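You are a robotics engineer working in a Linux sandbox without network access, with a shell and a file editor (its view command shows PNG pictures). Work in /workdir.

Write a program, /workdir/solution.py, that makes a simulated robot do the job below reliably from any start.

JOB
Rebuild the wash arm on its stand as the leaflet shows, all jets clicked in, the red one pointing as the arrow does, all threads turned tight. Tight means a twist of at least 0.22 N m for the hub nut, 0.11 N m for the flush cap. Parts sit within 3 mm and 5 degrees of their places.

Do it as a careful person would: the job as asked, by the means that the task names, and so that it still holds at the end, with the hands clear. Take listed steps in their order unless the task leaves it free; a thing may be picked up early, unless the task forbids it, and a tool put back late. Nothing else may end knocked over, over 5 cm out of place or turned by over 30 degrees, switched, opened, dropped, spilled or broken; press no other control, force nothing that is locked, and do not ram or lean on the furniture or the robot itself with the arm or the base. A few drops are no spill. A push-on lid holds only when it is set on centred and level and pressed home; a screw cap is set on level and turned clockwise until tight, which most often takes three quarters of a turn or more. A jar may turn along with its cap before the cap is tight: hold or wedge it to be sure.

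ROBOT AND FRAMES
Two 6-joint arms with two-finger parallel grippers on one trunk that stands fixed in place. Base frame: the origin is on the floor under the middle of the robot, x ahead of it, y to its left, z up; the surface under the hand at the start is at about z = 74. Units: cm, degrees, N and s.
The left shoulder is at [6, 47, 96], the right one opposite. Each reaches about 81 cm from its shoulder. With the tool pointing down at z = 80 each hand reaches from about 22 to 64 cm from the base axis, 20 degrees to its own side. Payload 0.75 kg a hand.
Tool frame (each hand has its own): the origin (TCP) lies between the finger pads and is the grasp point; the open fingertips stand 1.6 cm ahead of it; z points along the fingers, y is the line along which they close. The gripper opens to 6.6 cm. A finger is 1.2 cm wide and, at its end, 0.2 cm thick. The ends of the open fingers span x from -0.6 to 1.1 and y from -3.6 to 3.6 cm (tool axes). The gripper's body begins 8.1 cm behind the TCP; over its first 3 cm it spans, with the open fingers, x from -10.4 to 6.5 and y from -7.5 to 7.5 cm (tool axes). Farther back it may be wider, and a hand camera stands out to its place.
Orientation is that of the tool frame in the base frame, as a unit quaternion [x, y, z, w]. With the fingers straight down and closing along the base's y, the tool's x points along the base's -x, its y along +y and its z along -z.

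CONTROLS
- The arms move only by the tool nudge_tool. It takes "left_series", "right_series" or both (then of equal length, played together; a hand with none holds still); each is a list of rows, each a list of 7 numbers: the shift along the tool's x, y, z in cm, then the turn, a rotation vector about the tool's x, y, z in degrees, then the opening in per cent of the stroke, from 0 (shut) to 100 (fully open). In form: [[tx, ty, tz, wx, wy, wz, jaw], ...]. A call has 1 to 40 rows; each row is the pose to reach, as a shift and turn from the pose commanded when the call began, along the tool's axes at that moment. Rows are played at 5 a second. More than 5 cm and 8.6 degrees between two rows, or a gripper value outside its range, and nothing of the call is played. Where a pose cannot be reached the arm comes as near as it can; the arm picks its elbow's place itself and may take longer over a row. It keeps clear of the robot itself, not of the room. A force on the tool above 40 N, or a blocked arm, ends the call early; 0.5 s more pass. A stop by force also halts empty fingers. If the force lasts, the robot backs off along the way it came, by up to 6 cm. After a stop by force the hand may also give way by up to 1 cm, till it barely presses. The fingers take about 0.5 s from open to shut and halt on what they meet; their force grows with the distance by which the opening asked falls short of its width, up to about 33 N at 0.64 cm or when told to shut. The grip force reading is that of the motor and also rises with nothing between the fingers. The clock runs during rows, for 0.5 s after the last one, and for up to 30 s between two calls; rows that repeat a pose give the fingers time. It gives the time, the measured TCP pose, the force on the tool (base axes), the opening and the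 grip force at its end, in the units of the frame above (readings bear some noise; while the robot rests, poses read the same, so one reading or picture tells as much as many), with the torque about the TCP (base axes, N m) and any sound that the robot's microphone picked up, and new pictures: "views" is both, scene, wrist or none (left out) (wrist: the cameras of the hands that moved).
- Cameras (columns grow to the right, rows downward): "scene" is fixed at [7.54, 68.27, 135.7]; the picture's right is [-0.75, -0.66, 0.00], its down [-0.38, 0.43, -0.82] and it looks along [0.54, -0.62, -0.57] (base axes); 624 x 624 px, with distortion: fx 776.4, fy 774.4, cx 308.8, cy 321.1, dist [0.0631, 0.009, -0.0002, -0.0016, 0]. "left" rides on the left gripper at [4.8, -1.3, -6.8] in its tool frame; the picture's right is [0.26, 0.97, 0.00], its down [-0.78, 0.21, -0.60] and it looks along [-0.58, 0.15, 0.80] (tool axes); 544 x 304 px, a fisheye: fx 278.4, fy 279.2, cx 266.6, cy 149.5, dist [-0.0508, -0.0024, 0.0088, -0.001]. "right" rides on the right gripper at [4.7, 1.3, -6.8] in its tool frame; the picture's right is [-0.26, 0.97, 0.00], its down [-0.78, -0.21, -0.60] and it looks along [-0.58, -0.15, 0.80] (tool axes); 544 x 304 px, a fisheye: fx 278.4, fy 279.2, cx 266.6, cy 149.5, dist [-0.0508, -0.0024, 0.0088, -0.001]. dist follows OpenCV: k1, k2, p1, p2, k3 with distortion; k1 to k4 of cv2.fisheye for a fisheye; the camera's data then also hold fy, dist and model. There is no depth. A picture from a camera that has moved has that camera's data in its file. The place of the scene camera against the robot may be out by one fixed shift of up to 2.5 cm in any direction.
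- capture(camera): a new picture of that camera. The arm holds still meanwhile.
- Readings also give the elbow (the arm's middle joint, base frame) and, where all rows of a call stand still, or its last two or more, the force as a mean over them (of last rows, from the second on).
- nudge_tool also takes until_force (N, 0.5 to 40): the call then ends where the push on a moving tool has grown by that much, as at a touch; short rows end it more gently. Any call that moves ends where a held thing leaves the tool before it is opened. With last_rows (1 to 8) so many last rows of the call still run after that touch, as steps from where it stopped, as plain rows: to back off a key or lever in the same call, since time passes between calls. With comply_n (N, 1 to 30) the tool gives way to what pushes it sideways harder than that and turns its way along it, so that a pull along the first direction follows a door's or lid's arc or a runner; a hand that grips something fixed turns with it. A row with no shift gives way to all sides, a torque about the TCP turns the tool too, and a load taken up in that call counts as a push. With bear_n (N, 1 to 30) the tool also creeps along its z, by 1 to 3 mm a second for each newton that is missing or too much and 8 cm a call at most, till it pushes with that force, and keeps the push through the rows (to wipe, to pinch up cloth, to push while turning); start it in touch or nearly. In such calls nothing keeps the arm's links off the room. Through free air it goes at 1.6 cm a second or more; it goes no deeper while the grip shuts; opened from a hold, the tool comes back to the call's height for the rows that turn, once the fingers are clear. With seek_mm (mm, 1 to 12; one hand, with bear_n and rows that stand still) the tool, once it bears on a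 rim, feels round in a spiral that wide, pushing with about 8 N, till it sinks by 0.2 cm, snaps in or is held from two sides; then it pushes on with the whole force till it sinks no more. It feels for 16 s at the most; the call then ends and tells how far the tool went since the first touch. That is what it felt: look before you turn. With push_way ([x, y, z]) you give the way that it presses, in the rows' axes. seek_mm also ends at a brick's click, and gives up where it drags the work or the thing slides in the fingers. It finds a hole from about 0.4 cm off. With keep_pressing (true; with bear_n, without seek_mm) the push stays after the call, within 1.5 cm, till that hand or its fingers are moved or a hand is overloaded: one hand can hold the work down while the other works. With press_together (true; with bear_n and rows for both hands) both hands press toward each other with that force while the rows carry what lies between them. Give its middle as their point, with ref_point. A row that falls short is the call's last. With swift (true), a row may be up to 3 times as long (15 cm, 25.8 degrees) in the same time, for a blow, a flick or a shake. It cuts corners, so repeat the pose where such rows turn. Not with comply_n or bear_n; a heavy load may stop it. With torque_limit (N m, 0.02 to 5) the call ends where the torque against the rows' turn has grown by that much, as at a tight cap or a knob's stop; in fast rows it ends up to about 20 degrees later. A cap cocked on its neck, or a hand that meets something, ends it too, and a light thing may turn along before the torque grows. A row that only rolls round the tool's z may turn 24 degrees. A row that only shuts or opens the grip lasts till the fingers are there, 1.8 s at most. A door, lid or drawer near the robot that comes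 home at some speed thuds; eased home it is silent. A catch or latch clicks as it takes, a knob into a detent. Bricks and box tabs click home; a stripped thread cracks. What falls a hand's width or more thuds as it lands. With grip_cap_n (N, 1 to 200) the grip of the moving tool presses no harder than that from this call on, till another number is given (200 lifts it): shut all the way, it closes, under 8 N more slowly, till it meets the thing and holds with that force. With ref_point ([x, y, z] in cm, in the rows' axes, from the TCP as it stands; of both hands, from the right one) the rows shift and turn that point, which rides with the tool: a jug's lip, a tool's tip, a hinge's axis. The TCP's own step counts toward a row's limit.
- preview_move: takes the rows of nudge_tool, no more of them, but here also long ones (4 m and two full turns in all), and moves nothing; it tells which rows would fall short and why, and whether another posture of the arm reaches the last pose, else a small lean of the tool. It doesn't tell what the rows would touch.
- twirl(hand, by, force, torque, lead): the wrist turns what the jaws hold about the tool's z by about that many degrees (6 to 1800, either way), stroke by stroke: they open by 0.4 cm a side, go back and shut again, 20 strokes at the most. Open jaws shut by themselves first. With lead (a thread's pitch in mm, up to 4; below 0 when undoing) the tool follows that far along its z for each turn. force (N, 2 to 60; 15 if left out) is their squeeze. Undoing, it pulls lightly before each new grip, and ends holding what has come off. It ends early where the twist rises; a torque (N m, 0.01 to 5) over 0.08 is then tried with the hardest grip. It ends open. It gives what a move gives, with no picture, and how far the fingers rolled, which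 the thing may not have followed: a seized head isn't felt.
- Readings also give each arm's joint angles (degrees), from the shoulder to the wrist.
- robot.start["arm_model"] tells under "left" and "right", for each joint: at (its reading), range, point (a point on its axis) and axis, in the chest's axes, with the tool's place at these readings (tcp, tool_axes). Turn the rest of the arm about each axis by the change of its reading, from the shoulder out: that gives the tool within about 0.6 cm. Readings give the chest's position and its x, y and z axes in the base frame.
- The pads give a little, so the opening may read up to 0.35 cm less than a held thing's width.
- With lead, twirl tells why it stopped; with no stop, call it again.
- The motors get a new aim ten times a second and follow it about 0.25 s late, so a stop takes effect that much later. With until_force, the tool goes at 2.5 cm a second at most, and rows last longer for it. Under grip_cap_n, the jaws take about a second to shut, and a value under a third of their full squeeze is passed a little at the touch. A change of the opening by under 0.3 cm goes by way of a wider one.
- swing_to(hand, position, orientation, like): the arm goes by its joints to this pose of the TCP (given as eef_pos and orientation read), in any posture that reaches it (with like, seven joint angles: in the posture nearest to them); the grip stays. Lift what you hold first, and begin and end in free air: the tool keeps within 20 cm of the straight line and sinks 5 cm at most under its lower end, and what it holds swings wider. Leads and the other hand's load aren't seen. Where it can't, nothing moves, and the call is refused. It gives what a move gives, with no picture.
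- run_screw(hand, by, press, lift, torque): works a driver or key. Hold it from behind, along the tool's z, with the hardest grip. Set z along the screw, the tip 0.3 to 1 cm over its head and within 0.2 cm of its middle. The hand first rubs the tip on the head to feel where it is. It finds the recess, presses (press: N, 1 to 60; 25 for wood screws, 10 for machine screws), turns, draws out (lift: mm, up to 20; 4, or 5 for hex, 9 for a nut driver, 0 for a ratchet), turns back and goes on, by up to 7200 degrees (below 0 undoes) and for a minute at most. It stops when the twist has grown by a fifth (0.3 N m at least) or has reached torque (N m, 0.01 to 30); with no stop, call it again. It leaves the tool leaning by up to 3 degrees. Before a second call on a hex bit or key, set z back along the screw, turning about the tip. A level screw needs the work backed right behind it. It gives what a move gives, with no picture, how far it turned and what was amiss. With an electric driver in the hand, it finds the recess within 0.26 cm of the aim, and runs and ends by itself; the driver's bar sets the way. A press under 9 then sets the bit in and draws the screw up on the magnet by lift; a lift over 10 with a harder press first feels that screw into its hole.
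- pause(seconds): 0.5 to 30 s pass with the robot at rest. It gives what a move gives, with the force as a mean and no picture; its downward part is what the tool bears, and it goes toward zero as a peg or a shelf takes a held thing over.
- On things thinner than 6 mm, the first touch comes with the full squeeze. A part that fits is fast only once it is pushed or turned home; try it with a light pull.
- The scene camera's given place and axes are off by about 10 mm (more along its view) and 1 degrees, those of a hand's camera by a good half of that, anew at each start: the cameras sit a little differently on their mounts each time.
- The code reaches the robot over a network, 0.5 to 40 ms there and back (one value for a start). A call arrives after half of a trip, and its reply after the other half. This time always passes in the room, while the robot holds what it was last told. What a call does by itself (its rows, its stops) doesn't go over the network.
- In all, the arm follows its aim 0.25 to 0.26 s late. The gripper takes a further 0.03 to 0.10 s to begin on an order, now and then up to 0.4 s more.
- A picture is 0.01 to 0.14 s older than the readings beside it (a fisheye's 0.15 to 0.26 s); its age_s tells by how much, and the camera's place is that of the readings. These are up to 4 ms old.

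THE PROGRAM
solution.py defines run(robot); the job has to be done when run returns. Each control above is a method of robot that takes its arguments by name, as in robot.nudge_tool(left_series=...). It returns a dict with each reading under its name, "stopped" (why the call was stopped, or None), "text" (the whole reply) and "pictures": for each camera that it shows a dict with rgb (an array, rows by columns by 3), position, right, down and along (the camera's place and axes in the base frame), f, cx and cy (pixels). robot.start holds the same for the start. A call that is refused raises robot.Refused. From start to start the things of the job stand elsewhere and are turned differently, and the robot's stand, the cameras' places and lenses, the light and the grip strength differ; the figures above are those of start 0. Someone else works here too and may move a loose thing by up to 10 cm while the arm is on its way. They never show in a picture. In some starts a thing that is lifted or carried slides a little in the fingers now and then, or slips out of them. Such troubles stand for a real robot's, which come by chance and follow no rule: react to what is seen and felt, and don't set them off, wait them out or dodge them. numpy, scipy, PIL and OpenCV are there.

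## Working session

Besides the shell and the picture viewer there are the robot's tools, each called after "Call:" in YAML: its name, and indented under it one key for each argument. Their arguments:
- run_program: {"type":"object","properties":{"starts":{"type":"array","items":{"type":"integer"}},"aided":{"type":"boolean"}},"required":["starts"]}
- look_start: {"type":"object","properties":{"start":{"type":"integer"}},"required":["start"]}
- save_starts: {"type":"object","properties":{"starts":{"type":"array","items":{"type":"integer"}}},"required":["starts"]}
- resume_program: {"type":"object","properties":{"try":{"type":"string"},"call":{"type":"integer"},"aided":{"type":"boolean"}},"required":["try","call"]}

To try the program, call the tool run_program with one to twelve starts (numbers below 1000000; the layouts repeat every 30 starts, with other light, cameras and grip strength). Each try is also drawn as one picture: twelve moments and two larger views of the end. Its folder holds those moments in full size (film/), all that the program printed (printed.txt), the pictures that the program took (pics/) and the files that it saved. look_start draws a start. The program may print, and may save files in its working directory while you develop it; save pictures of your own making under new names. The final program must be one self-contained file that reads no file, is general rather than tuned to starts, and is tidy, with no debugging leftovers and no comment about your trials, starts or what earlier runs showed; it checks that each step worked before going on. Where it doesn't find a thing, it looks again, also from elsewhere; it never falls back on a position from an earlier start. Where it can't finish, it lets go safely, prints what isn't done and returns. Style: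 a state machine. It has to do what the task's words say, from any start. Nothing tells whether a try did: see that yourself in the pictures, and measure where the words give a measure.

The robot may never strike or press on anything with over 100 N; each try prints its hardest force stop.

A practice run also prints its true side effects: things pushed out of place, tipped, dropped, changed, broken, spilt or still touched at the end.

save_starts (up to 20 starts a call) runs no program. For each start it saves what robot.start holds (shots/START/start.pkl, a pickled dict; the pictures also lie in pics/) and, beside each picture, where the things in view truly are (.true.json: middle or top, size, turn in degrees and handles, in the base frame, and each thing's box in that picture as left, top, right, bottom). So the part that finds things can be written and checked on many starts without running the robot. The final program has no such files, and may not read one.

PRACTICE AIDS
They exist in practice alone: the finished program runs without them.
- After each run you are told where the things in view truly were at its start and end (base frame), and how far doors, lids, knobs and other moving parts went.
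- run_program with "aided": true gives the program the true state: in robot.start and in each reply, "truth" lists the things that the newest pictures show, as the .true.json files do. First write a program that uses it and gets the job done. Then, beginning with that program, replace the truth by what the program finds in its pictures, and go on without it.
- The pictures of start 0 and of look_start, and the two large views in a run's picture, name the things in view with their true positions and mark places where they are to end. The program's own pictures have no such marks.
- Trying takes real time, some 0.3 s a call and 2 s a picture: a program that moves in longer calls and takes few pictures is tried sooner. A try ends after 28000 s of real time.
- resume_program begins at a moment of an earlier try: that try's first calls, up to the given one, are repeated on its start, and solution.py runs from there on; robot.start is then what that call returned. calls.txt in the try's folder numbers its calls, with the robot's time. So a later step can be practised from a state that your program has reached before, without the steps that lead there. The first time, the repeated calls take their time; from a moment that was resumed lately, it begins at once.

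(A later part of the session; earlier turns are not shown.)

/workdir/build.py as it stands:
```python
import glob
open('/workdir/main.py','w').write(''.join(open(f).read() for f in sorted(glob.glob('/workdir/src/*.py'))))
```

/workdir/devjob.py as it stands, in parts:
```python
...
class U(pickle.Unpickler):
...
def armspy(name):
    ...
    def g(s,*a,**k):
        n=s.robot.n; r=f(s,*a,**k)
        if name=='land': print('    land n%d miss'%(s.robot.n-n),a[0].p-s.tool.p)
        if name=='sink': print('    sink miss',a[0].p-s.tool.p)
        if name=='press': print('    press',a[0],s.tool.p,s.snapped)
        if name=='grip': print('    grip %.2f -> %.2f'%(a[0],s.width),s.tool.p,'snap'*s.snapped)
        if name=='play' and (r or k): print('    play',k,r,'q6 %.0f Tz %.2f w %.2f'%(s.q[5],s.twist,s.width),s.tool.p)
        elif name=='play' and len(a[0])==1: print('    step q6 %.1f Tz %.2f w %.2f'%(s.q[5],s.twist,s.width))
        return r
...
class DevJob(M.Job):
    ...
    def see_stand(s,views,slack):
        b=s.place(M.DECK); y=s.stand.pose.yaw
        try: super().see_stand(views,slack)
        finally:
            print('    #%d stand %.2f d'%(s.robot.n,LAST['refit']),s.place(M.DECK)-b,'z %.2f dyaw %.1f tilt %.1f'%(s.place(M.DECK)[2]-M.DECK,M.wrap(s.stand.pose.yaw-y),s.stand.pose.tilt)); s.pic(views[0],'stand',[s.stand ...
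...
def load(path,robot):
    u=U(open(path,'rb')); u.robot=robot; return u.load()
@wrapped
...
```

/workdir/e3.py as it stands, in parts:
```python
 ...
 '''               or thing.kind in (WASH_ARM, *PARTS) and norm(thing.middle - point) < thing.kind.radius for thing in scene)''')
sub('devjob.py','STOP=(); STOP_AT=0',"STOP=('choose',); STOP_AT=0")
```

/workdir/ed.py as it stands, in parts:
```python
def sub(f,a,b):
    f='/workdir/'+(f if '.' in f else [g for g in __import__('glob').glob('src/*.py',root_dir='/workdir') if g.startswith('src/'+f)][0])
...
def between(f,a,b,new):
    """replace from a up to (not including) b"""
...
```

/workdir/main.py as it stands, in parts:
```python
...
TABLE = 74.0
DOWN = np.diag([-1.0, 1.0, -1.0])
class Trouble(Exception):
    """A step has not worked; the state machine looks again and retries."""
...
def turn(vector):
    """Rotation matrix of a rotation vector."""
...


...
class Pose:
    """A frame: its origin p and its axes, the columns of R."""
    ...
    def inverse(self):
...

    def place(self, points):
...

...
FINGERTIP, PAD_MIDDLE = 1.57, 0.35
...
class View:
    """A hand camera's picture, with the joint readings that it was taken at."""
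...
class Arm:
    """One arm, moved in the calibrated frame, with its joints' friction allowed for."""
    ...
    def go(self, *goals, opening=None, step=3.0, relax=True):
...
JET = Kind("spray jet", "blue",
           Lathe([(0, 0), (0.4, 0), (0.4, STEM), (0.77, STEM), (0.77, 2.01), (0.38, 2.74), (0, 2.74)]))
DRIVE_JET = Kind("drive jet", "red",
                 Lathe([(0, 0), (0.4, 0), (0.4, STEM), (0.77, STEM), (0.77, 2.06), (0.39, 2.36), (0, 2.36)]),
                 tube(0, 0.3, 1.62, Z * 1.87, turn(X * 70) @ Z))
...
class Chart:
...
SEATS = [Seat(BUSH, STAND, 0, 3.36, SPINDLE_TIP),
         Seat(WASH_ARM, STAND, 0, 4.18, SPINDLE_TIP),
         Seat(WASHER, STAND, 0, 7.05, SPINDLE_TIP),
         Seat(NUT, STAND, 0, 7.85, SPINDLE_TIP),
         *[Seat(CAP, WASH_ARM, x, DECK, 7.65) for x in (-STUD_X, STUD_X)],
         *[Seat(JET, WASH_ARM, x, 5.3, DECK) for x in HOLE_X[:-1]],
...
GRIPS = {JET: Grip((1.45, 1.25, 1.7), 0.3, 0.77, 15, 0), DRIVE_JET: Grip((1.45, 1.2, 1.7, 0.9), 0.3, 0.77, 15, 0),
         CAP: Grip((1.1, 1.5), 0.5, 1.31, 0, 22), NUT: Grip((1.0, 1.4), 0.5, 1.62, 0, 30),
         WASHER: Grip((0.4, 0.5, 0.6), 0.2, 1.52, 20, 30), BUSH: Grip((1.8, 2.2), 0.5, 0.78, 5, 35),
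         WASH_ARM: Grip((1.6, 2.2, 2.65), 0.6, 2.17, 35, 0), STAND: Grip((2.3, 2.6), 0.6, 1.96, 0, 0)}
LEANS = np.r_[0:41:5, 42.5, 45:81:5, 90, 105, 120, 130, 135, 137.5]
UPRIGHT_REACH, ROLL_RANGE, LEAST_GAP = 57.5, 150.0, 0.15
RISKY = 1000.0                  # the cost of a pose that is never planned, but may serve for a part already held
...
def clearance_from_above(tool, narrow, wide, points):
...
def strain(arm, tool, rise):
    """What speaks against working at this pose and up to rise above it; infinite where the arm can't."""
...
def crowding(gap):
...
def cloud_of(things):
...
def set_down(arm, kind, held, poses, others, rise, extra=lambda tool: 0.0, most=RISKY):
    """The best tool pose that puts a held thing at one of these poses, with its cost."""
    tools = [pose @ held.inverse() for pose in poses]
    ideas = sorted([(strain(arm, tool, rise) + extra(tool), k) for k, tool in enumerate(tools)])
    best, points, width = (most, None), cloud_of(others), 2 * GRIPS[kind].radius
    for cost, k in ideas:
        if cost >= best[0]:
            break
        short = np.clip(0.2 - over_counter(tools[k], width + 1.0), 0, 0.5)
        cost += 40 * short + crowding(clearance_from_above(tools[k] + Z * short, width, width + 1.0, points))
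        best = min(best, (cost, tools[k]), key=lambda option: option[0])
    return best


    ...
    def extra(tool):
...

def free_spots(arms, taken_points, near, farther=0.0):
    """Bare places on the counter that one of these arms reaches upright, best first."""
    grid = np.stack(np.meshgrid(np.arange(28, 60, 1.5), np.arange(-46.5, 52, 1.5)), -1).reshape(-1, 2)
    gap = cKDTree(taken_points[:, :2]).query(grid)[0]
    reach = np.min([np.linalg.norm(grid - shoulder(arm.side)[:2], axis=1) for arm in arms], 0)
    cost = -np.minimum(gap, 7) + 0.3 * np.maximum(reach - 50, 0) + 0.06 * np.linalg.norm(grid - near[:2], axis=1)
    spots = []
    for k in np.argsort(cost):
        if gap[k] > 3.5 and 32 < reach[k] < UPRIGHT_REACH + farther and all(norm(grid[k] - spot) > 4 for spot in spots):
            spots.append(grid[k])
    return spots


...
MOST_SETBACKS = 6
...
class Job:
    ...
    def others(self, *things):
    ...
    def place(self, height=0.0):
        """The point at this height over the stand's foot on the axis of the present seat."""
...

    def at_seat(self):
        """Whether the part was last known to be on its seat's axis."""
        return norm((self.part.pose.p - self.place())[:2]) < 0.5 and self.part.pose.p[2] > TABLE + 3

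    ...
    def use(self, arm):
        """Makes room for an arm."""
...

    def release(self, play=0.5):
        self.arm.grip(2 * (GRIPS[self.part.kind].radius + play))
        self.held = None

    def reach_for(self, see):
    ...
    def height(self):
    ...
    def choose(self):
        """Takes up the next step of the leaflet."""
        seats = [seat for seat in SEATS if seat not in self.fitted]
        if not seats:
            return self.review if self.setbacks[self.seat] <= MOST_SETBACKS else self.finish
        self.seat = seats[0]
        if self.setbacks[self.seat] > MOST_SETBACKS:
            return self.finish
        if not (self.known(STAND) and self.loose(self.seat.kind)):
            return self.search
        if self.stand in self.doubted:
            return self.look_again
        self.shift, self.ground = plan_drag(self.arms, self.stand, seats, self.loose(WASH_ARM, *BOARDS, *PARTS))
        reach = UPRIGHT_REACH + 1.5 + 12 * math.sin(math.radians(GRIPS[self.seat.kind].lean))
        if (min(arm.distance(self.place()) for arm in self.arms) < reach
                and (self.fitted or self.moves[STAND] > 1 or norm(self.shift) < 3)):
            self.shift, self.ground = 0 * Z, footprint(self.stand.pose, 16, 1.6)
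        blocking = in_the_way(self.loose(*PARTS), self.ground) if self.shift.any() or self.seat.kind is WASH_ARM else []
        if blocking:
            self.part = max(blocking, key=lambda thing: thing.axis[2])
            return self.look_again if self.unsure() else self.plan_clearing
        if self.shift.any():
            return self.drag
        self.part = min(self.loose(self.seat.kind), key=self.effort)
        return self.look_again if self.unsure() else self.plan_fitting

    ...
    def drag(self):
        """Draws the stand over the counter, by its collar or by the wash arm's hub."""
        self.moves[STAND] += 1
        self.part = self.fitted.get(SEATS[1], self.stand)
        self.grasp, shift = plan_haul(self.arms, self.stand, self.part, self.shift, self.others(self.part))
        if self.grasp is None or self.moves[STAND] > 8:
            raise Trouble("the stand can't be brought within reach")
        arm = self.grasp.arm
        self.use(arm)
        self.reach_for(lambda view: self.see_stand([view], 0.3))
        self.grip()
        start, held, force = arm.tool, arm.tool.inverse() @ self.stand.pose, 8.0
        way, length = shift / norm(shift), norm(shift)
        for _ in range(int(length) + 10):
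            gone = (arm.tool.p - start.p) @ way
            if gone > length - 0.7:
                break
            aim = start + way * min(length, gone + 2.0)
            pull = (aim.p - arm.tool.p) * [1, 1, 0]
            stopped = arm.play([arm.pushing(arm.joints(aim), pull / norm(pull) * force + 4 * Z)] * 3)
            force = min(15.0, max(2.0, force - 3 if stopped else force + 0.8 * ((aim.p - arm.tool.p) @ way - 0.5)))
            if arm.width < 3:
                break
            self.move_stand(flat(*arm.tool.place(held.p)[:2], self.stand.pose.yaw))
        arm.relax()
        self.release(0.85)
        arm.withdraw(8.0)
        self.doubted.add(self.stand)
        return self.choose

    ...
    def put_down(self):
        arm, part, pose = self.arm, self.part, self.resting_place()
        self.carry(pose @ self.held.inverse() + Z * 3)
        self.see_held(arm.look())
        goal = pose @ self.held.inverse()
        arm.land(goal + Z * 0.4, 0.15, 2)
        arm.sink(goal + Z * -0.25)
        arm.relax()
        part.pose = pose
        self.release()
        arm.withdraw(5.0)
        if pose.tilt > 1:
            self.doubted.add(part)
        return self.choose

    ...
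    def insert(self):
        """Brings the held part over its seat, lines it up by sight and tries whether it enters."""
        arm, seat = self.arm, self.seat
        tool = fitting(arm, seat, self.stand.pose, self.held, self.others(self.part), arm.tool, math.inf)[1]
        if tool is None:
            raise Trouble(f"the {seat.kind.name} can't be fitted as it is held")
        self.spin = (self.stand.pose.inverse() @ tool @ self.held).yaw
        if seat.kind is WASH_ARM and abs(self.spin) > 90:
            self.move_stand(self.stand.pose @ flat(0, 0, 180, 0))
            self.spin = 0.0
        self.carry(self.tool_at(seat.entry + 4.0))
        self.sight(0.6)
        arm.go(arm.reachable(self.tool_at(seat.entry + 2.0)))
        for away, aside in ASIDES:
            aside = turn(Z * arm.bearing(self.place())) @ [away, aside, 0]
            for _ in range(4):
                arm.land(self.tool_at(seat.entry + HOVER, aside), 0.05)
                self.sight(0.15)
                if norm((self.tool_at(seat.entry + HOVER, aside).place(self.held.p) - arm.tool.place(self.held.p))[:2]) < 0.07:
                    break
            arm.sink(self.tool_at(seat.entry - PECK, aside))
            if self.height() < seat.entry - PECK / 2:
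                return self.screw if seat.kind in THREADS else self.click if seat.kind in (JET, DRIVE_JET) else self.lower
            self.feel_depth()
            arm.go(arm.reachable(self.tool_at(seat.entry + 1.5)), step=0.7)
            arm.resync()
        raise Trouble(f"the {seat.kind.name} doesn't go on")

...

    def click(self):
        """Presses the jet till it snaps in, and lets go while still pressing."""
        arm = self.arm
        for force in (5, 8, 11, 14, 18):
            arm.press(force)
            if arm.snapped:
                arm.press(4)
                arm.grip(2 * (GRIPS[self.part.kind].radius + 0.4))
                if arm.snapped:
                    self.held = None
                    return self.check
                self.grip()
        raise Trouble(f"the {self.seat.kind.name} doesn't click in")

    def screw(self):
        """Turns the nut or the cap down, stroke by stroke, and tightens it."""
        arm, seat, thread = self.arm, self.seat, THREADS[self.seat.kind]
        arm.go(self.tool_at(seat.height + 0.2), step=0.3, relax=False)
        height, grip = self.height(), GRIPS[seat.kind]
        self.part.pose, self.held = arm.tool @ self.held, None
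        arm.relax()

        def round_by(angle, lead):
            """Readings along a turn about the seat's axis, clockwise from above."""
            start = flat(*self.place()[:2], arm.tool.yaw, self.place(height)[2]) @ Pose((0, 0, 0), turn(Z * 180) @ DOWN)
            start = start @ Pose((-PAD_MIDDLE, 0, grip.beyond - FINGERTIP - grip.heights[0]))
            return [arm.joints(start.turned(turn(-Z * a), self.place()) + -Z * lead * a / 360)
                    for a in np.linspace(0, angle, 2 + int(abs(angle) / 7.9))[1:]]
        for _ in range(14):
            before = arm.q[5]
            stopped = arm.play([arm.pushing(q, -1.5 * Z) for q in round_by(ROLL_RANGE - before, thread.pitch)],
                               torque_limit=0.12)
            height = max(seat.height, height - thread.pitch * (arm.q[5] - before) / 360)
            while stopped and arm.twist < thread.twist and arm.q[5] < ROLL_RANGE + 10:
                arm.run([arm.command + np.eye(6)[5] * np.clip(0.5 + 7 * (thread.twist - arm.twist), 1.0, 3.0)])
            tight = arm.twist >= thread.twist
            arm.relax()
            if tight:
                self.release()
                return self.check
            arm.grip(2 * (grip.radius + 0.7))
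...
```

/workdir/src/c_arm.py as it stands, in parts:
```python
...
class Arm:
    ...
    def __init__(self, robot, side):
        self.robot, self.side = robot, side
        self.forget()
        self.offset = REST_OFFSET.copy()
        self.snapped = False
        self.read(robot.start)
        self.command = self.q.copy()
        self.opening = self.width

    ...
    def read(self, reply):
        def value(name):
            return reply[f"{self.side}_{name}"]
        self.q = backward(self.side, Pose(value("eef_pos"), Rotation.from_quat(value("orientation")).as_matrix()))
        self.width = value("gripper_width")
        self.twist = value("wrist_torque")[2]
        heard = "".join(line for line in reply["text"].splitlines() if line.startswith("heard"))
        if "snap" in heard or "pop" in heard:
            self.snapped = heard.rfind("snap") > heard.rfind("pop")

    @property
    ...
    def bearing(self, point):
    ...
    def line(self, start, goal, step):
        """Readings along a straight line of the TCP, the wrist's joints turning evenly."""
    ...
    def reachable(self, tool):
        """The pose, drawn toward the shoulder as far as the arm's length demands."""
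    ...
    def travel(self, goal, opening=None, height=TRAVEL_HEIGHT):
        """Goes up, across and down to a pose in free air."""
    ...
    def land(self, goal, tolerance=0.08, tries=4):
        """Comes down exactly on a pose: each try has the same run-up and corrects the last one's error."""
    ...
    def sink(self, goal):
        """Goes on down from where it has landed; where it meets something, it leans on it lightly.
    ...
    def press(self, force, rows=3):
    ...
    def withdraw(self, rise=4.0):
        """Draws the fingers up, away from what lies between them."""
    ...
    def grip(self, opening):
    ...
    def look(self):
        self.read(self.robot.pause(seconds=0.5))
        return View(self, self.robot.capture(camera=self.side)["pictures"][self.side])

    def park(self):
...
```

```bash
cd /workdir; export OMP_NUM_THREADS=1 OPENBLAS_NUM_THREADS=1; python3 t34.py 026_start61 026_start88 031_start97 031_start118 2>&1 | tail -30; grep -n "FINGER\b\|PAD_MIDDLE\|FINGERTIP" src/d_shapes.py src/b_camera.py src/e_fit.py | head; sed -n 1,80p src/d_shapes.py
```

```text
t61 -10.5 POP lean  3 y|bar 0.0 y|rad -1.0 seat [0.32 0.02 0.99] rel [0.03 0.24 0.35] up [-0.33  0.27 -4.64] tips -0.22 F [-3.21  5.16 -8.54] [ 1.13 -6.33 -8.55] 2.41
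t61  -7.5     lean  1 y|bar 0.7 y|rad -0.9 seat [0.32 0.07 1.13] rel [0.1  0.13 0.45] up [-0.    0.22 -4.41] tips -0.17 F [-2.73 -4.56 -9.94] [-1.69 -1.66 -4.8 ] 2.39
t61  -4.5 POP lean  1 y|bar 0.4 y|rad 0.9 seat [ 0.3  -0.01  1.27] rel [ 0.13 -0.22  0.48] up [ 0.13 -0.4  -4.48] tips -0.06 F [ -3.17   7.57 -12.69] [-2.38  2.37 -2.51] 2.39
t61   4.5     lean  1 y|bar 0.2 y|rad 1.0 seat [ 0.29 -0.03  1.39] rel [-0.01 -0.18  0.46] up [ 0.07 -0.24 -4.42] tips 0.08 F [ -0.2    3.97 -10.44] [-0.01  3.4  -2.43] 2.36
t61   7.5     lean  6 y|bar 0.6 y|rad -0.7 seat [0.32 0.03 1.18] rel [0.18 0.3  0.35] up [-0.49  0.22 -4.67] tips -0.03 F [ 3.65  4.43 -7.33] [-4.5  -4.3  -8.78] 2.45
t61  10.5     lean  7 y|bar 1.0 y|rad 0.2 seat [0.2  0.13 1.1 ] rel [ 0.19 -0.    0.27] up [-0.19  0.01 -4.75] tips -0.05 F [ 1.02 -0.25 -7.06] [-10.81   1.36  -5.7 ] 2.42
t88 -10.5     lean  1 y|bar 0.6 y|rad -0.3 seat [0.22 0.02 1.21] rel [ 0.17 -0.02  0.34] up [ 0.35  0.05 -4.65] tips 0.02 F [  0.23   1.14 -10.19] [-2.17 -1.17 -5.64] 2.38
t88  -7.5     lean  1 y|bar 0.2 y|rad 0.5 seat [ 0.26 -0.01  1.11] rel [-0.16 -0.06  0.32] up [ 0.06 -0.05 -4.77] tips -0.06 F [ 8.19  5.6  -9.88] [ 1.1   1.03 -7.68] 2.39
t88  -4.5     lean  1 y|bar 0.0 y|rad -0.7 seat [ 0.17 -0.09  1.14] rel [0.09 0.03 0.25] up [-0.07 -0.01 -4.66] tips 0.04 F [-3.59 -3.04 -8.15] [-1.03 -0.42 -5.58] 2.39
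t88   4.5 POP lean  0 y|bar 0.5 y|rad -1.0 seat [ 0.44 -0.03  1.22] rel [0.07 0.25 0.44] up [ 0.03  0.24 -4.47] tips -0.08 F [-0.21  0.2  -7.7 ] [-0.5  -1.35 -4.2 ] 2.36
t88   7.5 POP lean  0 y|bar 0.7 y|rad 1.0 seat [ 0.14 -0.    1.27] rel [-0.01 -0.16  0.44] up [-0.02 -0.19 -4.32] tips -0.02 F [ -0.86  -0.1  -11.4 ] [-0.3   1.2  -5.99] 2.37
t97 -10.5     lean  2 y|bar 0.0 y|rad -0.2 seat [ 0.49 -0.    1.2 ] rel [0.1  0.03 0.27] up [ 0.11  0.06 -5.09] tips 0.08 F [ 3.28  2.11 -7.31] [ 1.38  0.39 -2.66] 2.36
t97  -7.5     lean  1 y|bar 0.5 y|rad 0.3 seat [0.4  0.03 0.81] rel [0.16 0.05 0.28] up [ 0.18  0.02 -4.87] tips -0.31 F [ -1.28   0.27 -10.13] [-2.15  0.03 -6.74] 2.34
t97  -4.5     lean  6 y|bar 0.6 y|rad -0.5 seat [0.58 0.02 0.75] rel [-0.02  0.02  0.09] up [-0.6   0.06 -5.1 ] tips -0.15 F [  1.16  -1.43 -10.97] [-2.11 -0.1  -7.53] 2.34
t97   4.5     lean  5 y|bar 0.2 y|rad 0.3 seat [0.39 0.05 1.02] rel [-0.2   0.08  0.31] up [ 0.29  0.01 -4.72] tips -0.16 F [ 5.76  2.72 -9.53] [ 3.84  1.36 -7.49] 2.36
t97   7.5     lean  2 y|bar 0.6 y|rad -1.0 seat [0.39 0.   1.14] rel [-0.07  0.12  0.41] up [-0.14  0.02 -4.52] tips -0.12 F [ 1.18 10.35 -8.41] [-0.71 -0.35 -5.29] 2.4
t97  10.5     lean  2 y|bar 1.0 y|rad -0.5 seat [0.35 0.02 1.16] rel [0.19 0.16 0.38] up [ 0.17  0.22 -4.62] tips -0.07 F [-4.45 -1.77 -9.07] [-4.64 -2.19 -6.28] 2.39
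118 -10.5 POP lean  4 y|bar 0.5 y|rad 1.0 seat [ 0.35 -0.04  1.21] rel [ 0.05 -0.12  0.49] up [-0.37 -0.11 -4.27] tips -0.12 F [ 0.78 -6.31 -8.25] [-1.1   9.82 -7.94] 2.33
118  -7.5 POP lean  1 y|bar 0.3 y|rad -1.0 seat [0.41 0.03 0.96] rel [0.04 0.3  0.24] up [-0.1   0.4  -4.61] tips -0.12 F [-1.05 -6.69 -6.93] [ 0.65  2.19 -5.8 ] 2.38
118  -4.5 POP lean  4 y|bar 0.6 y|rad 1.0 seat [ 0.29 -0.05  1.13] rel [ 0.08 -0.25  0.38] up [-0.17 -0.18 -4.48] tips -0.09 F [ 1.   -7.34 -5.38] [ 0.94 -7.21 -3.58] 2.37
118   4.5     lean  2 y|bar 0.3 y|rad 1.0 seat [0.49 0.   1.11] rel [-0.08 -0.13  0.4 ] up [-0.26 -0.2  -4.18] tips -0.13 F [ 0.5   0.47 -6.73] [-2.59 -5.69 -3.46] 2.35
118   7.5     lean  4 y|bar 0.2 y|rad 0.7 seat [ 0.25 -0.12  1.1 ] rel [ 0.03 -0.    0.28] up [-0.93 -0.77 -4.76] tips -0.03 F [-15.11 -12.85  -3.96] [-14.4  -13.47  -2.49] 2.33
118  10.5     lean 10 y|bar 1.0 y|rad 0.6 seat [0.2  0.01 1.07] rel [ 0.12 -0.04  0.25] up [-0.73 -0.02 -4.49] tips -0.05 F [ 10.38 -11.57 -11.06] [ 11.03 -10.26  -7.92] 2.37
src/b_camera.py:5:FINGERTIP, PAD_MIDDLE = 1.57, 0.35
src/b_camera.py:7:FINGER = np.array([(0.0, -0.10, 0.87, 0.00, 0.17), (4.2, -1.55, 1.75, 0.42, 1.98),
src/b_camera.py:14:    x0, x1, y0, y1 = (np.interp(behind, FINGER[:, 0], FINGER[:, k]) for k in range(1, 5))
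src/b_camera.py:15:    z = FINGERTIP - np.asarray(behind, float)


# ---------------------------------------------------------------- shapes of the things

def circle(count, start=0.0):
    a = start + (np.arange(count) + 0.5) * 2 * np.pi / count
    return np.c_[np.cos(a), np.sin(a), 0 * a]


def spaced(a, b, step):
    """Points on the line from a to b, each in the middle of its share."""
    count = max(2, int(round(norm(np.subtract(b, a)) / step)))
    return np.linspace(a, b, 2 * count + 1)[1::2]


class Shape:
    """A solid in a frame of its own, within the box from low to high.

    outline(eye) gives points on the edges that show from there, their tangents, their outward
    directions and their weights: 1 on the silhouette, CREASE on an edge between two visible faces.
    """

    CREASE = 0.5

    def crossing(self, points, eye):
        """Which lines of sight cross the box, and from what depth to what depth."""
        points, eye = self.frame.local(points), self.frame.local(eye)
        way = (eye - points) / np.linalg.norm(eye - points, axis=1)[:, None] + 1e-9
        a, b = (self.low - points) / way, (self.high - points) / way
        near, far = np.maximum(np.minimum(a, b).max(1), 0.06), np.maximum(a, b).min(1)
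        return near < far, points + way * near[:, None], points + way * far[:, None]

    def hides(self, points, eye):
        hit, near, far = self.crossing(points, eye)
        if hit.any():
            hit[hit] = self.inside(np.linspace(near[hit], far[hit], 14)).any(0)
        return hit


class Block(Shape):
    """A box; its edges are used up to the given distance from the corners."""

    def __init__(self, low, high, rounded=0.0):
        self.frame = Pose()
        self.corners = np.array([np.minimum(low, high), np.maximum(low, high)], float)
        self.low, self.high = self.corners[0] + 0.04, self.corners[1] - 0.04
        self.hulls = [np.array([[self.corners[i, 0], self.corners[j, 1], self.corners[k, 2]]
                                for i, j, k in np.ndindex(2, 2, 2)])]
        edges = []
        for axis, i, j in np.ndindex(2 if rounded else 3, 2, 2):
            along, first, second = np.roll(np.eye(3), -axis, 0)
            base = self.corners[i] * first + self.corners[j] * second
            ends = base + self.corners * along + np.outer([rounded, -rounded], along)
            edges += [(p, along, first * (2 * i - 1), second * (2 * j - 1))
                      for p in spaced(*ends, 0.35 + norm(ends[1] - ends[0]) / 40)]
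        self.points, self.tangents, self.first, self.second = np.array(edges).transpose(1, 0, 2)
        x, y, z = (np.linspace(a, b, 2 + int((b - a) / 0.45)) for a, b in self.corners.T)
        self.cloud = np.r_[np.stack(np.meshgrid(x, y, z[-1]), -1).reshape(-1, 3), self.hulls[0]]

    def hides(self, points, eye):
        return self.crossing(points, eye)[0]

    def outline(self, eye):
        a, b = (((eye - self.points) * face).sum(1) > 0 for face in (self.first, self.second))
        return self.points, self.tangents, self.first + self.second, (a ^ b) + self.CREASE * (a & b)


class Lathe(Shape):
    """A solid of revolution; its profile (r, z) runs counter-clockwise round its section."""

    CELL = 0.02

    def __init__(self, profile, at=(0, 0, 0), axis=Z):
        self.frame, self.profile = Pose(at, swing(Z, axis)), np.array(profile, float)
        radius, height = self.profile.max(0)
        self.low, self.high = np.array([-radius, -radius, 0]), np.array([radius, radius, height])
        self.count = int(12 + 12 * radius)
        self.steps = np.roll(self.profile, -1, 0) - self.profile
        self.normals = self.steps[:, ::-1] * [1, -1] / np.linalg.norm(self.steps, axis=1)[:, None]
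        section = np.zeros((int(height / self.CELL) + 12, int(radius / self.CELL) + 6), np.uint8)
```

```bash
cd /workdir; export OMP_NUM_THREADS=1 OPENBLAS_NUM_THREADS=1; grep -h "heard" runs/0{25,26,27,28,29,30,31}*/out.txt | sed 's/.*heard/heard/' | cut -c1-100 | sort | uniq -c | sort -rn | head -20; grep -n -A22 "\] click" runs/031_start97/out.txt | tail -75 | cut -c1-150; cat dev.py | head -50
```

```text
     29 heard: snap
      7 heard: pop
407-    land n2 miss [-0.01  0.02 -0.05]
408-    #643 part 0.52/0.66 d [-0.08  0.01  0.05] tilt 89.0
409-    sink miss [-0.05  0.08 -0.07]
--
503:[782 t=1383.2] click spray jet 7.5 l 03:27:24
504-     heard: snap
505-    press 5 [35.71  4.77 81.93] True
506-    press 4 [35.71  4.76 81.93] True
507-    grip 2.34 -> 2.40 [35.72  4.91 81.52] snap
508-[785 t=1386.7] check spray jet 7.5 l 03:27:36
509-    #788 stand 0.70 d [-0.02 -0.   -0.  ] z 73.98 dyaw -0.1 tilt 0.2
510-    #788 on seat spray jet 7.5 0.64 [-0.08  0.    0.17] tilt 0.3 yaw -0.0
511-[788 t=1390.2] choose spray jet 7.5 l 03:27:43
512-[788 t=1390.2] plan_fitting drive jet 10.5 l 03:27:43
513-[788 t=1390.2] plan_clearing drive jet 10.5 l 03:27:43
514-    plan right drive jet [ 64.99 -18.21  75.34] tilt 0 lean -25 cost 12.7 open 3.2 q [ 30.  63.  45. -16.  51.  37.] put_down 2 cpu 1.7
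515-[788 t=1390.2] pick drive jet 10.5 l 03:27:44
516-    #792 part 0.63/0.73 d [-0.03 -0.02  0.  ] tilt 0.0
517-    land n3 miss [ 0.07 -0.01 -0.13]
518-    #798 part 0.65/0.75 d [0.   0.03 0.  ] tilt 0.1
519-    sink miss [0.07 0.05 0.13]
520-    grip 0.00 -> 1.45 [ 64.7  -18.2   76.63] 
521-    #802 held 0.63 [ 0.97 -0.01  2.46] d [ 0.08 -0.01 -0.04] [0.4 0.7 0.1]
522-    #805 held 0.64 [ 0.97 -0.01  2.46] d [-0.  0. -0.] [-0.2 -0.2 -0.2]
523-[805 t=1417.2] put_down drive jet 10.5 r 03:28:09
524-    #808 held 0.63 [ 0.96 -0.01  2.47] d [-0.   -0.    0.01] [ 0.2 -0.2 -0.1]
525-    land n2 miss [ 0.01 -0.01  0.05]
--
562:[867 t=1509.4] click drive jet 10.5 l 03:29:27
563-    press 5 [36.56  7.38 81.96] False
564-    press 8 [36.56  7.4  81.93] False
565-    press 11 [36.52  7.43 81.92] False
566-    press 14 [36.49  7.44 81.9 ] False
567-    press 18 [36.5   7.43 81.86] False
568-drive jet, click: the drive jet doesn't click in
569-[872 t=1515.0] recover drive jet 10.5 l 03:29:35
570-[874 t=1519.0] put_down drive jet 10.5 l 03:29:38
571-    #877 held 0.63 [ 0.57 -0.    2.68] d [-0.03 -0.01 -0.03] [-0.1 -0.9 -0.7]
572-    land n2 miss [ 0.06 -0.01 -0.07]
573-    sink miss [-0.05  0.03 -0.19]
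574-    grip 2.54 -> 2.54 [30.92 16.24 76.74] 
575-[883 t=1533.3] choose drive jet 10.5 l 03:29:49
576-[883 t=1533.3] plan_fitting drive jet 10.5 l 03:29:49
577-    plan left drive jet [31.   16.5  75.34] tilt 0 lean 0 cost 1.9 open 3.2 q [-51.  29. 109.   0.  41.  39.] insert  cpu 0.4
578-[883 t=1533.3] pick drive jet 10.5 l 03:29:49
579-    #886 part 0.10/0.05 d [0. 0. 0.] tilt 0.0
580-drive jet, pick: the drive jet isn't where it was
581-[886 t=1538.0] recover drive jet 10.5 l 03:29:52
582-    grip 4.25 -> 4.25 [30.85 16.22 83.3 ] 
583-[889 t=1542.7] choose drive jet 10.5 l 03:29:55
584-[889 t=1542.7] look_again drive jet 10.5 l 03:29:55
--
645:[975 t=1685.0] click drive jet 10.5 l 03:33:56
646-     heard: snap
647-    press 5 [36.79  7.25 81.93] True
648-    press 4 [36.8   7.25 81.92] True
649-    grip 2.34 -> 2.39 [36.7   7.48 81.54] snap
650-[978 t=1688.4] check drive jet 10.5 l 03:34:07
651-    #981 stand 0.68 d [-0.   -0.04 -0.  ] z 73.95 dyaw 0.1 tilt 0.6
652-    #981 on seat drive jet 10.5 0.74 [-0.05  0.05  0.07] tilt 0.5 yaw 0.8
653-[981 t=1691.7] choose drive jet 10.5 l 03:34:15
654-[981 t=1691.7] review drive jet 10.5 l 03:34:15
655-    inspect 3
656-    #991 stand 0.71 d [-0.1  -0.08 -0.14] z 73.86 dyaw 0.0 tilt 0.7
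657-    #991 on seat flush cap -14.32 0.82 [ 0.   -0.    0.13] tilt 0.5 yaw -2.4
658-    #991 stand 0.69 d [0.   0.   0.04] z 73.91 dyaw 0.0 tilt 0.4
659-    #991 on seat spray jet -10.5 0.73 [-0.02 -0.01 -0.06] tilt 0.5 yaw 0.3
660-    #991 stand 0.69 d [-0. -0.  0.] z 73.91 dyaw -0.0 tilt 0.5
661-    #991 on seat spray jet -7.5 0.75 [-0.   -0.03 -0.06] tilt 0.8 yaw 2.8
662-    #991 stand 0.69 d [ 0. -0. -0.] z 73.91 dyaw 0.0 tilt 0.5
663-    #991 on seat spray jet -4.5 0.75 [ 0.   -0.01 -0.05] tilt 0.5 yaw 2.6
664-    inspect 3
665-    #1001 stand 0.65 d [ 0.08  0.04 -0.05] z 73.90 dyaw -0.1 tilt 0.7
666-    #1001 on seat flush cap 14.32 0.82 [-0.01  0.02  0.1 ] tilt 0.8 yaw -1.0
667-    #1001 stand 0.64 d [-0.   -0.    0.02] z 73.93 dyaw 0.0 tilt 0.5
"""dev only: logging wrapper"""
import pickle, contextlib, traceback, time, sys, numpy as np
class Logged:
    def __init__(s, robot):
        s._r=robot; s.start=robot.start; s.Refused=robot.Refused; s.log=[('start',{},robot.start)]; s.last=robot.start; s.n=0; s.now=0
    def __getattr__(s,name):
        f=getattr(s._r,name)
        def g(**k):
            r=f(**k); s.n+=1; s.log.append((name,k,r)); s.last=r if 'left_eef_pos' in r else s.last; s.now=r.get('time',s.now)
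            for l in r.get('text','').splitlines():
                if l.startswith('heard'): print('    ',l)
            return r
        return g
    def dump(s): pickle.dump(s.log,open('log.pkl','wb'))
def wrapped(fn):
    def run(robot):
        R=Logged(robot); t=time.process_time()
        with open('out.txt','w',buffering=1) as f, contextlib.redirect_stdout(f):
            try: fn(R)
            except Exception: traceback.print_exc(file=f)
            print('cpu',round(time.process_time()-t,1),'calls',R.n,'time',R.last.get('time'))
        R.dump()
    return run
```

```bash
cd /workdir; export OMP_NUM_THREADS=1 OPENBLAS_NUM_THREADS=1; cat > e1.py <<'EOF'
from ed import sub, between
sub('c','''        self.snapped = False
        self.read''','''        self.snapped, self.clicks = False, 0
        self.read''')
sub('c','''        heard = "".join(line for line in reply["text"].splitlines() if line.startswith("heard"))
        if "snap" in heard or "pop" in heard:
            self.snapped = heard.rfind("snap") > heard.rfind("pop")
''','''        self.listen(reply)

    def listen(self, reply):
        """Counts the jets that snap in, less those that pop out."""
        heard = "".join(line for line in reply["text"].splitlines() if line.startswith("heard"))
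        self.clicks += heard.count("snap") - heard.count("pop")
        if "snap" in heard or "pop" in heard:
            self.snapped = heard.rfind("snap") > heard.rfind("pop")
''')
sub('c','''        return View(self, self.robot.capture(camera=self.side)["pictures"][self.side])
''','''        reply = self.robot.capture(camera=self.side)
        self.listen(reply)
        return View(self, reply["pictures"][self.side])
''')
sub('g','''UPRIGHT_REACH, ROLL_RANGE''','''JETS = (JET, DRIVE_JET)
UPRIGHT_REACH, ROLL_RANGE''')
sub('g','''    """The best tool pose that puts a held thing at one of these poses, with its cost."""
    tools = [pose @ held.inverse() for pose in poses]
    ideas = sorted([(strain(arm, tool, rise) + extra(tool), k) for k, tool in enumerate(tools)])
''','''    """The best tool pose that puts a held thing at one of these poses, with its cost.

    A rising hand strays toward the shoulder or away from it, so no finger should be on that side of a jet.
    """
    tools = [pose @ held.inverse() for pose in poses]
    stray = turn(Z * arm.bearing(poses[0].p))[:, 0] * (kind in JETS)
    ideas = sorted([(strain(arm, tool, rise) + extra(tool) + 3 * (tool.R[:, 1] @ stray) ** 2, k)
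                    for k, tool in enumerate(tools)])
''')
sub('g','''def free_spots(''','''def plan_press(arms, point, others):
    """An arm and its tool's axes for pressing on a point with the shut fingertips."""
    best, points = (math.inf, arms[0], DOWN), cloud_of(others)
    for arm, lean, yaw in itertools.product(arms, range(-10, 31, 5), range(-90, 91, 30)):
        R = turn(Z * arm.bearing(point)) @ turn(-Y * lean) @ turn(Z * yaw) @ DOWN
        tool = Pose(point - R @ [PAD_MIDDLE, 0, FINGERTIP], R)
        cost = abs(lean) + abs(yaw) / 30 + strain(arm, tool, 4)
        if cost < best[0]:
            best = min(best, (cost + crowding(clearance_from_above(tool, 0, 0, points)), arm, R), key=lambda option: option[0])
    return best[1:]


def free_spots(''')
sub('h','''    def release(self, play=0.5):
        self.arm.grip(2 * (GRIPS[self.part.kind].radius + play))
        self.held = None
''','''    def release(self):
        """Opens the fingers as wide as there is room for."""
        width, points = 2 * GRIPS[self.part.kind].radius, cloud_of(self.others(self.part))
        gaps = {opening: clearance_from_above(self.arm.tool, width + 0.9, opening, points)
                for opening in width + np.array([0.9, 1.2, 1.5, 1.8, 2.2])}
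        self.arm.grip(max(opening for opening, gap in gaps.items() if gap >= min(0.3, max(gaps.values()) - 0.03)))
        self.held = None
''')
sub('h','''        self.release(0.85)
''','''        self.release()
''')
sub('h','''    def at_seat(self):''','''    def unclicked(self):
        """How many of the fitted jets aren't held by their catches, as the sounds tell."""
        return sum(seat.kind in JETS for seat in self.fitted) - sum(arm.clicks for arm in self.arms)

    def at_seat(self):''')
sub('h','''        seats = [seat for seat in SEATS if seat not in self.fitted]
        if not seats:''','''        seats = [seat for seat in SEATS if seat not in self.fitted]
        if self.unclicked() > 0 and self.setbacks[self.seat] < MOST_SETBACKS - 1:
            return self.look_again if self.stand in self.doubted else self.press_home
        if not seats:''')
sub('h','''self.click if seat.kind in (JET, DRIVE_JET) else''','''self.click if seat.kind in JETS else''')
between('h','    def click(self):','    def screw(self):','''    def click(self):
        """Presses the jet till it snaps in, and lets go while still pressing."""
        self.push()
        if self.height() > self.seat.height + 0.45 and not self.arm.snapped:
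            raise Trouble(f"the {self.seat.kind.name} doesn't go into its hole")
        self.arm.press(4)
        self.release()
        return self.check

    def push(self):
        for force in (5, 8, 11, 14):
            self.arm.press(force)
            if self.arm.snapped:
                break

    def press_home(self):
        """Presses on the jets with the fingertips, the latest first, till none is unclicked."""
        jets = [(seat, part) for seat, part in self.fitted.items() if seat.kind in JETS]
        for self.seat, self.part in reversed(jets):
            top = self.seat.height + JET_TOPS[self.seat.kind]
            arm, R = plan_press(self.arms, self.place(top), self.others(self.part))

            def over(rise):
                return Pose(self.place(top + rise) - R @ [PAD_MIDDLE, 0, FINGERTIP], R)
            self.use(arm)
            arm.travel(arm.reachable(over(4.0)), 3.0, TABLE + top + 3)
            self.see_stand([arm.look()], 0.4)
            arm.go(arm.reachable(over(2.0)), opening=0.0)
            arm.land(over(0.5), 0.1)
            arm.snapped = False
            arm.sink(over(-0.3))
            self.push()
            arm.withdraw(4.0)
            if self.unclicked() <= 0:
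                return self.choose
        self.seat, self.part = jets[-1]
        del self.fitted[self.seat]
        raise Trouble("a jet doesn't click in")

''')
sub('g','''JETS = (JET, DRIVE_JET)
''','''JETS = {JET: 2.85, DRIVE_JET: 2.42}     # the height of each one's crown
''')
sub('h','JET_TOPS[','JETS[')
sub('devjob.py','''        if name=='press': print('    press',a[0],s.tool.p,s.snapped)''','''        if name=='press': print('    press',a[0],s.tool.p,s.snapped,s.clicks)''')
EOF
python3 e1.py; python3 build.py; cat ed.py; grep -n "heard: pop" -B12 -A6 runs/031_start118/out.txt | grep "^[0-9]*[-:]\[\|heard"
```

```text
def sub(f,a,b):
    f='/workdir/'+(f if '.' in f else [g for g in __import__('glob').glob('src/*.py',root_dir='/workdir') if g.startswith('src/'+f)][0])
    s=open(f).read(); assert s.count(a)==1,(f,s.count(a),a); open(f,'w').write(s.replace(a,b))
def between(f,a,b,new):
    """replace from a up to (not including) b"""
    f='/workdir/'+(f if '.' in f else [g for g in __import__('glob').glob('src/*.py',root_dir='/workdir') if g.startswith('src/'+f)][0])
    s=open(f).read(); assert s.count(a)==1,(f,s.count(a),a); i=s.index(a); j=s.index(b,i+1) if b else len(s); open(f,'w').write(s[:i]+new+s[j:])
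387-[682 t=1217.8] click spray jet -10.5 r 03:22:10
389-     heard: snap
393-[686 t=1222.5] check spray jet -10.5 r 03:22:19
394:     heard: pop
397-[689 t=1225.8] choose spray jet -10.5 r 03:22:25
398-[689 t=1225.8] plan_fitting spray jet -7.5 r 03:22:25
400-[689 t=1225.8] pick spray jet -7.5 r 03:22:27
418-[717 t=1267.5] click spray jet -7.5 r 03:23:44
419-     heard: snap
423-[720 t=1271.0] check spray jet -7.5 r 03:23:57
424:     heard: pop
427-[723 t=1274.2] choose spray jet -7.5 r 03:24:06
428-[723 t=1274.2] plan_fitting spray jet -4.5 r 03:24:06
430-[723 t=1274.2] pick spray jet -4.5 r 03:24:08
454-[766 t=1336.2] click spray jet -4.5 r 03:26:03
455-     heard: snap
459-[769 t=1339.5] check spray jet -4.5 r 03:26:15
460:     heard: pop
463-[772 t=1342.8] choose spray jet -4.5 r 03:26:23
464-[772 t=1342.8] plan_fitting spray jet 4.5 r 03:26:23
466-[772 t=1342.8] pick spray jet 4.5 r 03:26:25
```

```bash
cd /workdir; python3 - <<'EOF'
from ed import sub
sub('devjob.py','''    u=U(open(path,'rb')); u.robot=robot; return u.load()''','''    u=U(open(path,'rb')); u.robot=robot; r=u.load()
    for a in r[0].arms: a.__dict__.setdefault('clicks',0)
    r[0].__dict__.setdefault('surveys',1)
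    return r''')
EOF
cat solution.py
```

```text
import sys; sys.path.insert(0,'/workdir')
from devjob import run
```

Call:
resume_program:
  try: "031_start118"
  call: 772

```text
start 118: the program ran to its end; ended at 1835 s after 303 calls; force stops 0; side effects: none; picture: runs/034_start118/film.png
truly, at the start (base frame, cm): service stand middle [58.4, -5.8, 78.7], turned -74.0 degrees; bearing bush middle [53.9, 32.5, 76.3], turned 125.0 degrees; wash arm middle [49.7, 16.4, 75.7], turned 0.0 degrees; thrust washer middle [45.3, 37.7, 74.9], turned -13.0 degrees; hub nut middle [43.4, 28.3, 75.8], turned -68.0 degrees; flush cap middle [39.5, 2.4, 75.1], turned -154.0 degrees; flush cap middle [34.6, -18.8, 75.1], turned -115.0 degrees; spray jet middle [38.2, -5.1, 75.4], turned 131.0 degrees; spray jet middle [39.9, -41.9, 75.4], turned -96.0 degrees; spray jet middle [38.7, -25.0, 75.4], turned -149.0 degrees; spray jet middle [47.6, -30.3, 75.6], turned 82.0 degrees; spray jet middle [46.9, -41.7, 75.4], turned 151.0 degrees; drive jet middle [68.6, -37.4, 74.7], turned -152.0 degrees; jet board middle [52.0, -31.0, 74.9], turned -90.0 degrees
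truly, at the end (base frame, cm): service stand middle [35.6, -0.4, 78.7], turned -62.0 degrees; wash arm middle [35.7, -0.6, 80.0], turned 118.0 degrees; thrust washer middle [35.6, -0.4, 81.5], turned -93.0 degrees; hub nut middle [35.6, -0.4, 82.9], turned -131.0 degrees; flush cap middle [42.3, -13.2, 81.3], turned 110.0 degrees; flush cap middle [29.1, 12.1, 81.2], turned 32.0 degrees; spray jet middle [40.5, -9.9, 80.7], turned 123.0 degrees; spray jet middle [33.6, 3.4, 80.7], turned -39.0 degrees; spray jet middle [37.8, -4.5, 80.7], turned -151.0 degrees; spray jet middle [32.2, 6.1, 80.7], turned 137.0 degrees; spray jet middle [39.1, -7.2, 80.7], turned -165.0 degrees; drive jet middle [31.2, 9.0, 80.6], turned 118.0 degrees; jet board middle [52.0, -31.0, 74.9], turned -90.0 degrees; arm board middle [58.4, 29.3, 74.7], turned -86.0 degrees
```

```bash
cd /workdir; grep -v "land\|#.*held\|#.*part" runs/034_start118/out.txt | cut -c1-130 | head -110
```

```text
resume /workdir/runs/031_start118/snap/772.pkl 0.029999999999995808
[772 t=0] choose spray jet -4.5 r 04:36:08
[772 t=0] press_home spray jet -4.5 r 04:36:08
    #775 stand 0.59 d [-0.02 -0.04  0.07] z 74.07 dyaw 0.3 tilt 0.7
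     heard: snap
    sink miss [ 0.06  0.   -0.02]
    press 5 [37.32 -4.59 83.49] True 1
    #785 stand 0.62 d [ 0.04 -0.02 -0.01] z 74.05 dyaw 0.0 tilt 0.5
     heard: snap
    sink miss [ 0.06  0.06 -0.04]
    press 5 [38.74 -7.36 83.49] True 2
    #794 stand 0.65 d [-0.01  0.03 -0.  ] z 74.03 dyaw 0.0 tilt 0.1
    sink miss [ 0.01 -0.08 -0.16]
     heard: snap
    press 5 [40.14 -9.9  83.48] True 3
[801 t=1385.2] choose spray jet -10.5 r 04:36:42
[801 t=1385.2] plan_fitting spray jet 4.5 r 04:36:42
    plan right spray jet [ 39.09 -42.35  75.37] tilt 0 lean 0 cost 0.0 open 3.2 q [  8.  22. 123.  -0.  34. -10.] insert  cpu 1.1
[801 t=1385.2] pick spray jet 4.5 r 04:36:43
    sink miss [ 0.02 -0.04 -0.12]
    grip 0.00 -> 1.45 [ 39.4  -42.16  76.78] 
[815 t=1402.5] insert spray jet 4.5 r 04:37:00
    #818 stand 0.54 d [ 0.    0.1  -0.13] z 73.92 dyaw -0.0 tilt 0.6
    #825 stand 0.39 d [-0.05  0.02  0.05] z 73.97 dyaw 0.0 tilt 0.1
    #828 stand 0.42 d [-0.03  0.03  0.05] z 74.02 dyaw -0.0 tilt 0.4
    sink miss [-0.02 -0.15 -0.65]
    #836 stand 0.44 d [ 0.03 -0.04 -0.09] z 73.93 dyaw 0.2 tilt 0.2
    #842 stand 0.39 d [0.01 0.04 0.03] z 73.96 dyaw -0.4 tilt 0.3
    #848 stand 0.39 d [-0.01  0.01  0.  ] z 73.96 dyaw 0.2 tilt 0.0
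    #854 stand 0.42 d [-0.    0.01  0.03] z 73.99 dyaw -0.2 tilt 0.1
     heard: snap
    sink miss [-0.12  0.13  0.18]
[855 t=1459.1] click spray jet 4.5 r 04:38:01
    press 5 [33.27  3.47 82.  ] True 4
    press 4 [33.26  3.46 82.01] True 4
    grip 3.74 -> 3.74 [33.21  3.27 81.55] snap
[858 t=1462.7] check spray jet 4.5 r 04:38:07
    #861 stand 0.56 d [ 0.08 -0.03 -0.08] z 73.91 dyaw -0.0 tilt 0.2
    #861 on seat spray jet 4.5 0.65 [-0.11  0.08  0.16] tilt 0.2 yaw -0.0
[861 t=1465.8] choose spray jet 4.5 r 04:38:11
[861 t=1465.8] look_again spray jet 7.5 r 04:38:11
    inspect 2
    stand [35.23 -0.72 78.56] tilt 0 yaw 117 0.55
    spray jet [ 46.92 -30.75  75.43] tilt 89 yaw 78 0.67
[867 t=1480.0] choose spray jet 7.5 r 04:38:20
[867 t=1480.0] plan_fitting spray jet 7.5 r 04:38:20
[867 t=1480.0] plan_clearing spray jet 7.5 r 04:38:20
    plan right spray jet [ 46.92 -30.75  75.43] tilt 89 lean -50 cost 21.1 open 3.2 q [ 15.  63.  52.  14. 102.  23.] put_down 2 c
[867 t=1480.0] pick spray jet 7.5 r 04:38:21
    sink miss [0.15 0.08 0.18]
    sink miss [-0.01 -0.01  0.11]
    grip 0.00 -> 1.43 [ 48.06 -30.95  76.17] 
[889 t=1508.8] put_down spray jet 7.5 r 04:38:40
    sink miss [-0.    0.03 -0.16]
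    grip 3.74 -> 3.75 [ 33.61 -19.03  76.44] 
[898 t=1524.8] choose spray jet 7.5 r 04:38:52
[898 t=1524.8] plan_fitting spray jet 7.5 r 04:38:52
    plan right spray jet [ 34.   -19.5   75.37] tilt 0 lean -5 cost 1.4 open 3.2 q [ 44.  27. 114.   2.  34. -18.] insert  cpu 2.0
[898 t=1524.8] pick spray jet 7.5 r 04:38:54
    sink miss [0.02 0.17 0.07]
    grip 0.00 -> 1.45 [ 34.16 -19.47  76.66] 
[914 t=1549.7] insert spray jet 7.5 r 04:39:11
    #917 stand 0.58 d [-0.04 -0.08 -0.03] z 73.97 dyaw 0.2 tilt 0.2
    #924 stand 0.48 d [-0.03 -0.01 -0.  ] z 73.97 dyaw -0.3 tilt 0.2
    sink miss [0.04 0.08 0.05]
[925 t=1566.5] click spray jet 7.5 r 04:39:27
     heard: snap
    press 5 [31.74  5.87 81.94] True 5
    press 4 [31.74  5.87 81.93] True 5
    grip 3.74 -> 3.75 [31.56  5.56 81.58] snap
[928 t=1570.0] check spray jet 7.5 r 04:39:33
    #931 stand 0.56 d [-0.    0.    0.06] z 74.03 dyaw 0.3 tilt 0.4
    #931 on seat spray jet 7.5 0.69 [-0.06  0.05  0.09] tilt 0.4 yaw 0.0
[931 t=1573.2] choose spray jet 7.5 r 04:39:36
[931 t=1573.2] look_again drive jet 10.5 r 04:39:36
    inspect 2
    stand [35.16 -0.76 78.56] tilt 0 yaw 117 0.55
    drive jet [ 67.49 -38.21  74.64] tilt 90 yaw -154 0.67
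[937 t=1588.3] choose drive jet 10.5 r 04:39:46
[937 t=1588.3] plan_fitting drive jet 10.5 r 04:39:46
[937 t=1588.3] plan_clearing drive jet 10.5 r 04:39:46
    plan right drive jet [ 67.49 -38.21  74.64] tilt 90 lean -90 cost 29.6 open 2.4 q [   6.   58.   57.    8.   50. -115.] put_do
[937 t=1588.3] pick drive jet 10.5 r 04:39:59
    sink miss [0.26 0.05 0.02]
    grip 0.00 -> 1.47 [ 66.89 -37.8   75.9 ] 
[958 t=1628.0] put_down drive jet 10.5 r 04:40:28
    sink miss [-0.11 -0.02 -0.18]
    grip 3.74 -> 3.76 [ 35.63 -32.04  76.38] 
[967 t=1646.5] choose drive jet 10.5 r 04:40:46
[967 t=1646.5] look_again drive jet 10.5 r 04:40:46
    inspect 2
    stand [35.16 -0.76 78.56] tilt 0 yaw 117 0.55
    drive jet [ 35.7  -31.68  74.65] tilt 87 yaw -0 0.67
[973 t=1658.4] choose drive jet 10.5 r 04:40:55
[973 t=1658.4] plan_fitting drive jet 10.5 r 04:40:55
[973 t=1658.4] plan_clearing drive jet 10.5 r 04:40:55
    plan right drive jet [ 35.7  -31.68  74.65] tilt 87 lean -50 cost 24.4 open 3.2 q [  5.  32. 123.  53.  49.  47.] put_down 2 c
[973 t=1658.4] pick drive jet 10.5 r 04:40:57
    sink miss [ 0.1   0.   -0.06]
    grip 0.00 -> 1.44 [ 35.79 -32.57  75.47] 
[988 t=1683.0] put_down drive jet 10.5 r 04:41:17
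    sink miss [-0.07  0.02 -0.23]
    grip 3.74 -> 3.77 [ 29.82 -15.64  76.23] 
[997 t=1701.7] choose drive jet 10.5 r 04:41:34
[997 t=1701.7] plan_fitting drive jet 10.5 r 04:41:34
    plan right drive jet [ 29.5  -15.    75.34] tilt 0 lean -10 cost 7.2 open 3.2 q [ 54.  26. 117.  -2.  27.   5.] insert  cpu 1.
[997 t=1701.7] pick drive jet 10.5 r 04:41:36
    sink miss [ 0.06  0.07 -0.17]
    grip 0.00 -> 1.45 [ 29.49 -14.96  76.89] 
[1011 t=1722.0] insert drive jet 10.5 r 04:41:52
```

```bash
cd /workdir; grep -v "land\|#.*held\|#.*part" runs/034_start118/out.txt | cut -c1-130 | tail -n +111 | grep -v "stand 0"; tail -1 runs/031_start*/out.txt
```

```text
    sink miss [-0.17 -0.15 -0.61]
    sink miss [ 0.02  0.1  -0.17]
[1048 t=1777.1] click drive jet 10.5 r 04:42:45
    press 5 [30.44  8.41 82.3 ] False 5
     heard: snap
    press 8 [30.45  8.49 82.14] True 6
    press 4 [30.45  8.52 82.12] True 6
    grip 2.44 -> 2.48 [30.31  8.25 81.62] snap
[1052 t=1781.7] check drive jet 10.5 r 04:42:52
    #1055 on seat drive jet 10.5 0.75 [-0.    0.05  0.  ] tilt 0.1 yaw 0.3
[1055 t=1785.1] choose drive jet 10.5 r 04:42:56
[1055 t=1785.1] review drive jet 10.5 r 04:42:56
    inspect 3
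    #1064 on seat flush cap -14.32 0.78 [-0.02  0.02  0.11] tilt 1.4 yaw 2.5
    #1064 on seat spray jet -10.5 0.75 [-0.02  0.   -0.05] tilt 0.4 yaw 0.2
    #1064 on seat spray jet -7.5 0.75 [-0.01 -0.   -0.05] tilt 0.3 yaw 0.5
    #1064 on seat spray jet -4.5 0.73 [ 0.02 -0.   -0.04] tilt 0.3 yaw 0.0
    inspect 3
    #1074 on seat flush cap 14.32 0.81 [-0.03 -0.01  0.13] tilt 0.2 yaw -0.3
    #1074 on seat spray jet 4.5 0.73 [ 0.01  0.01 -0.04] tilt 0.3 yaw 0.6
    #1074 on seat spray jet 7.5 0.76 [ 0.01  0.01 -0.05] tilt 0.1 yaw 1.6
    #1074 on seat drive jet 10.5 0.84 [ 0.02  0.01 -0.05] tilt 0.2 yaw -0.1
[1074 t=1824.7] finish drive jet 10.5 l 04:43:37
cpu 49.3 calls 1075 time 1834.7tail: option used in invalid context -- 1
```

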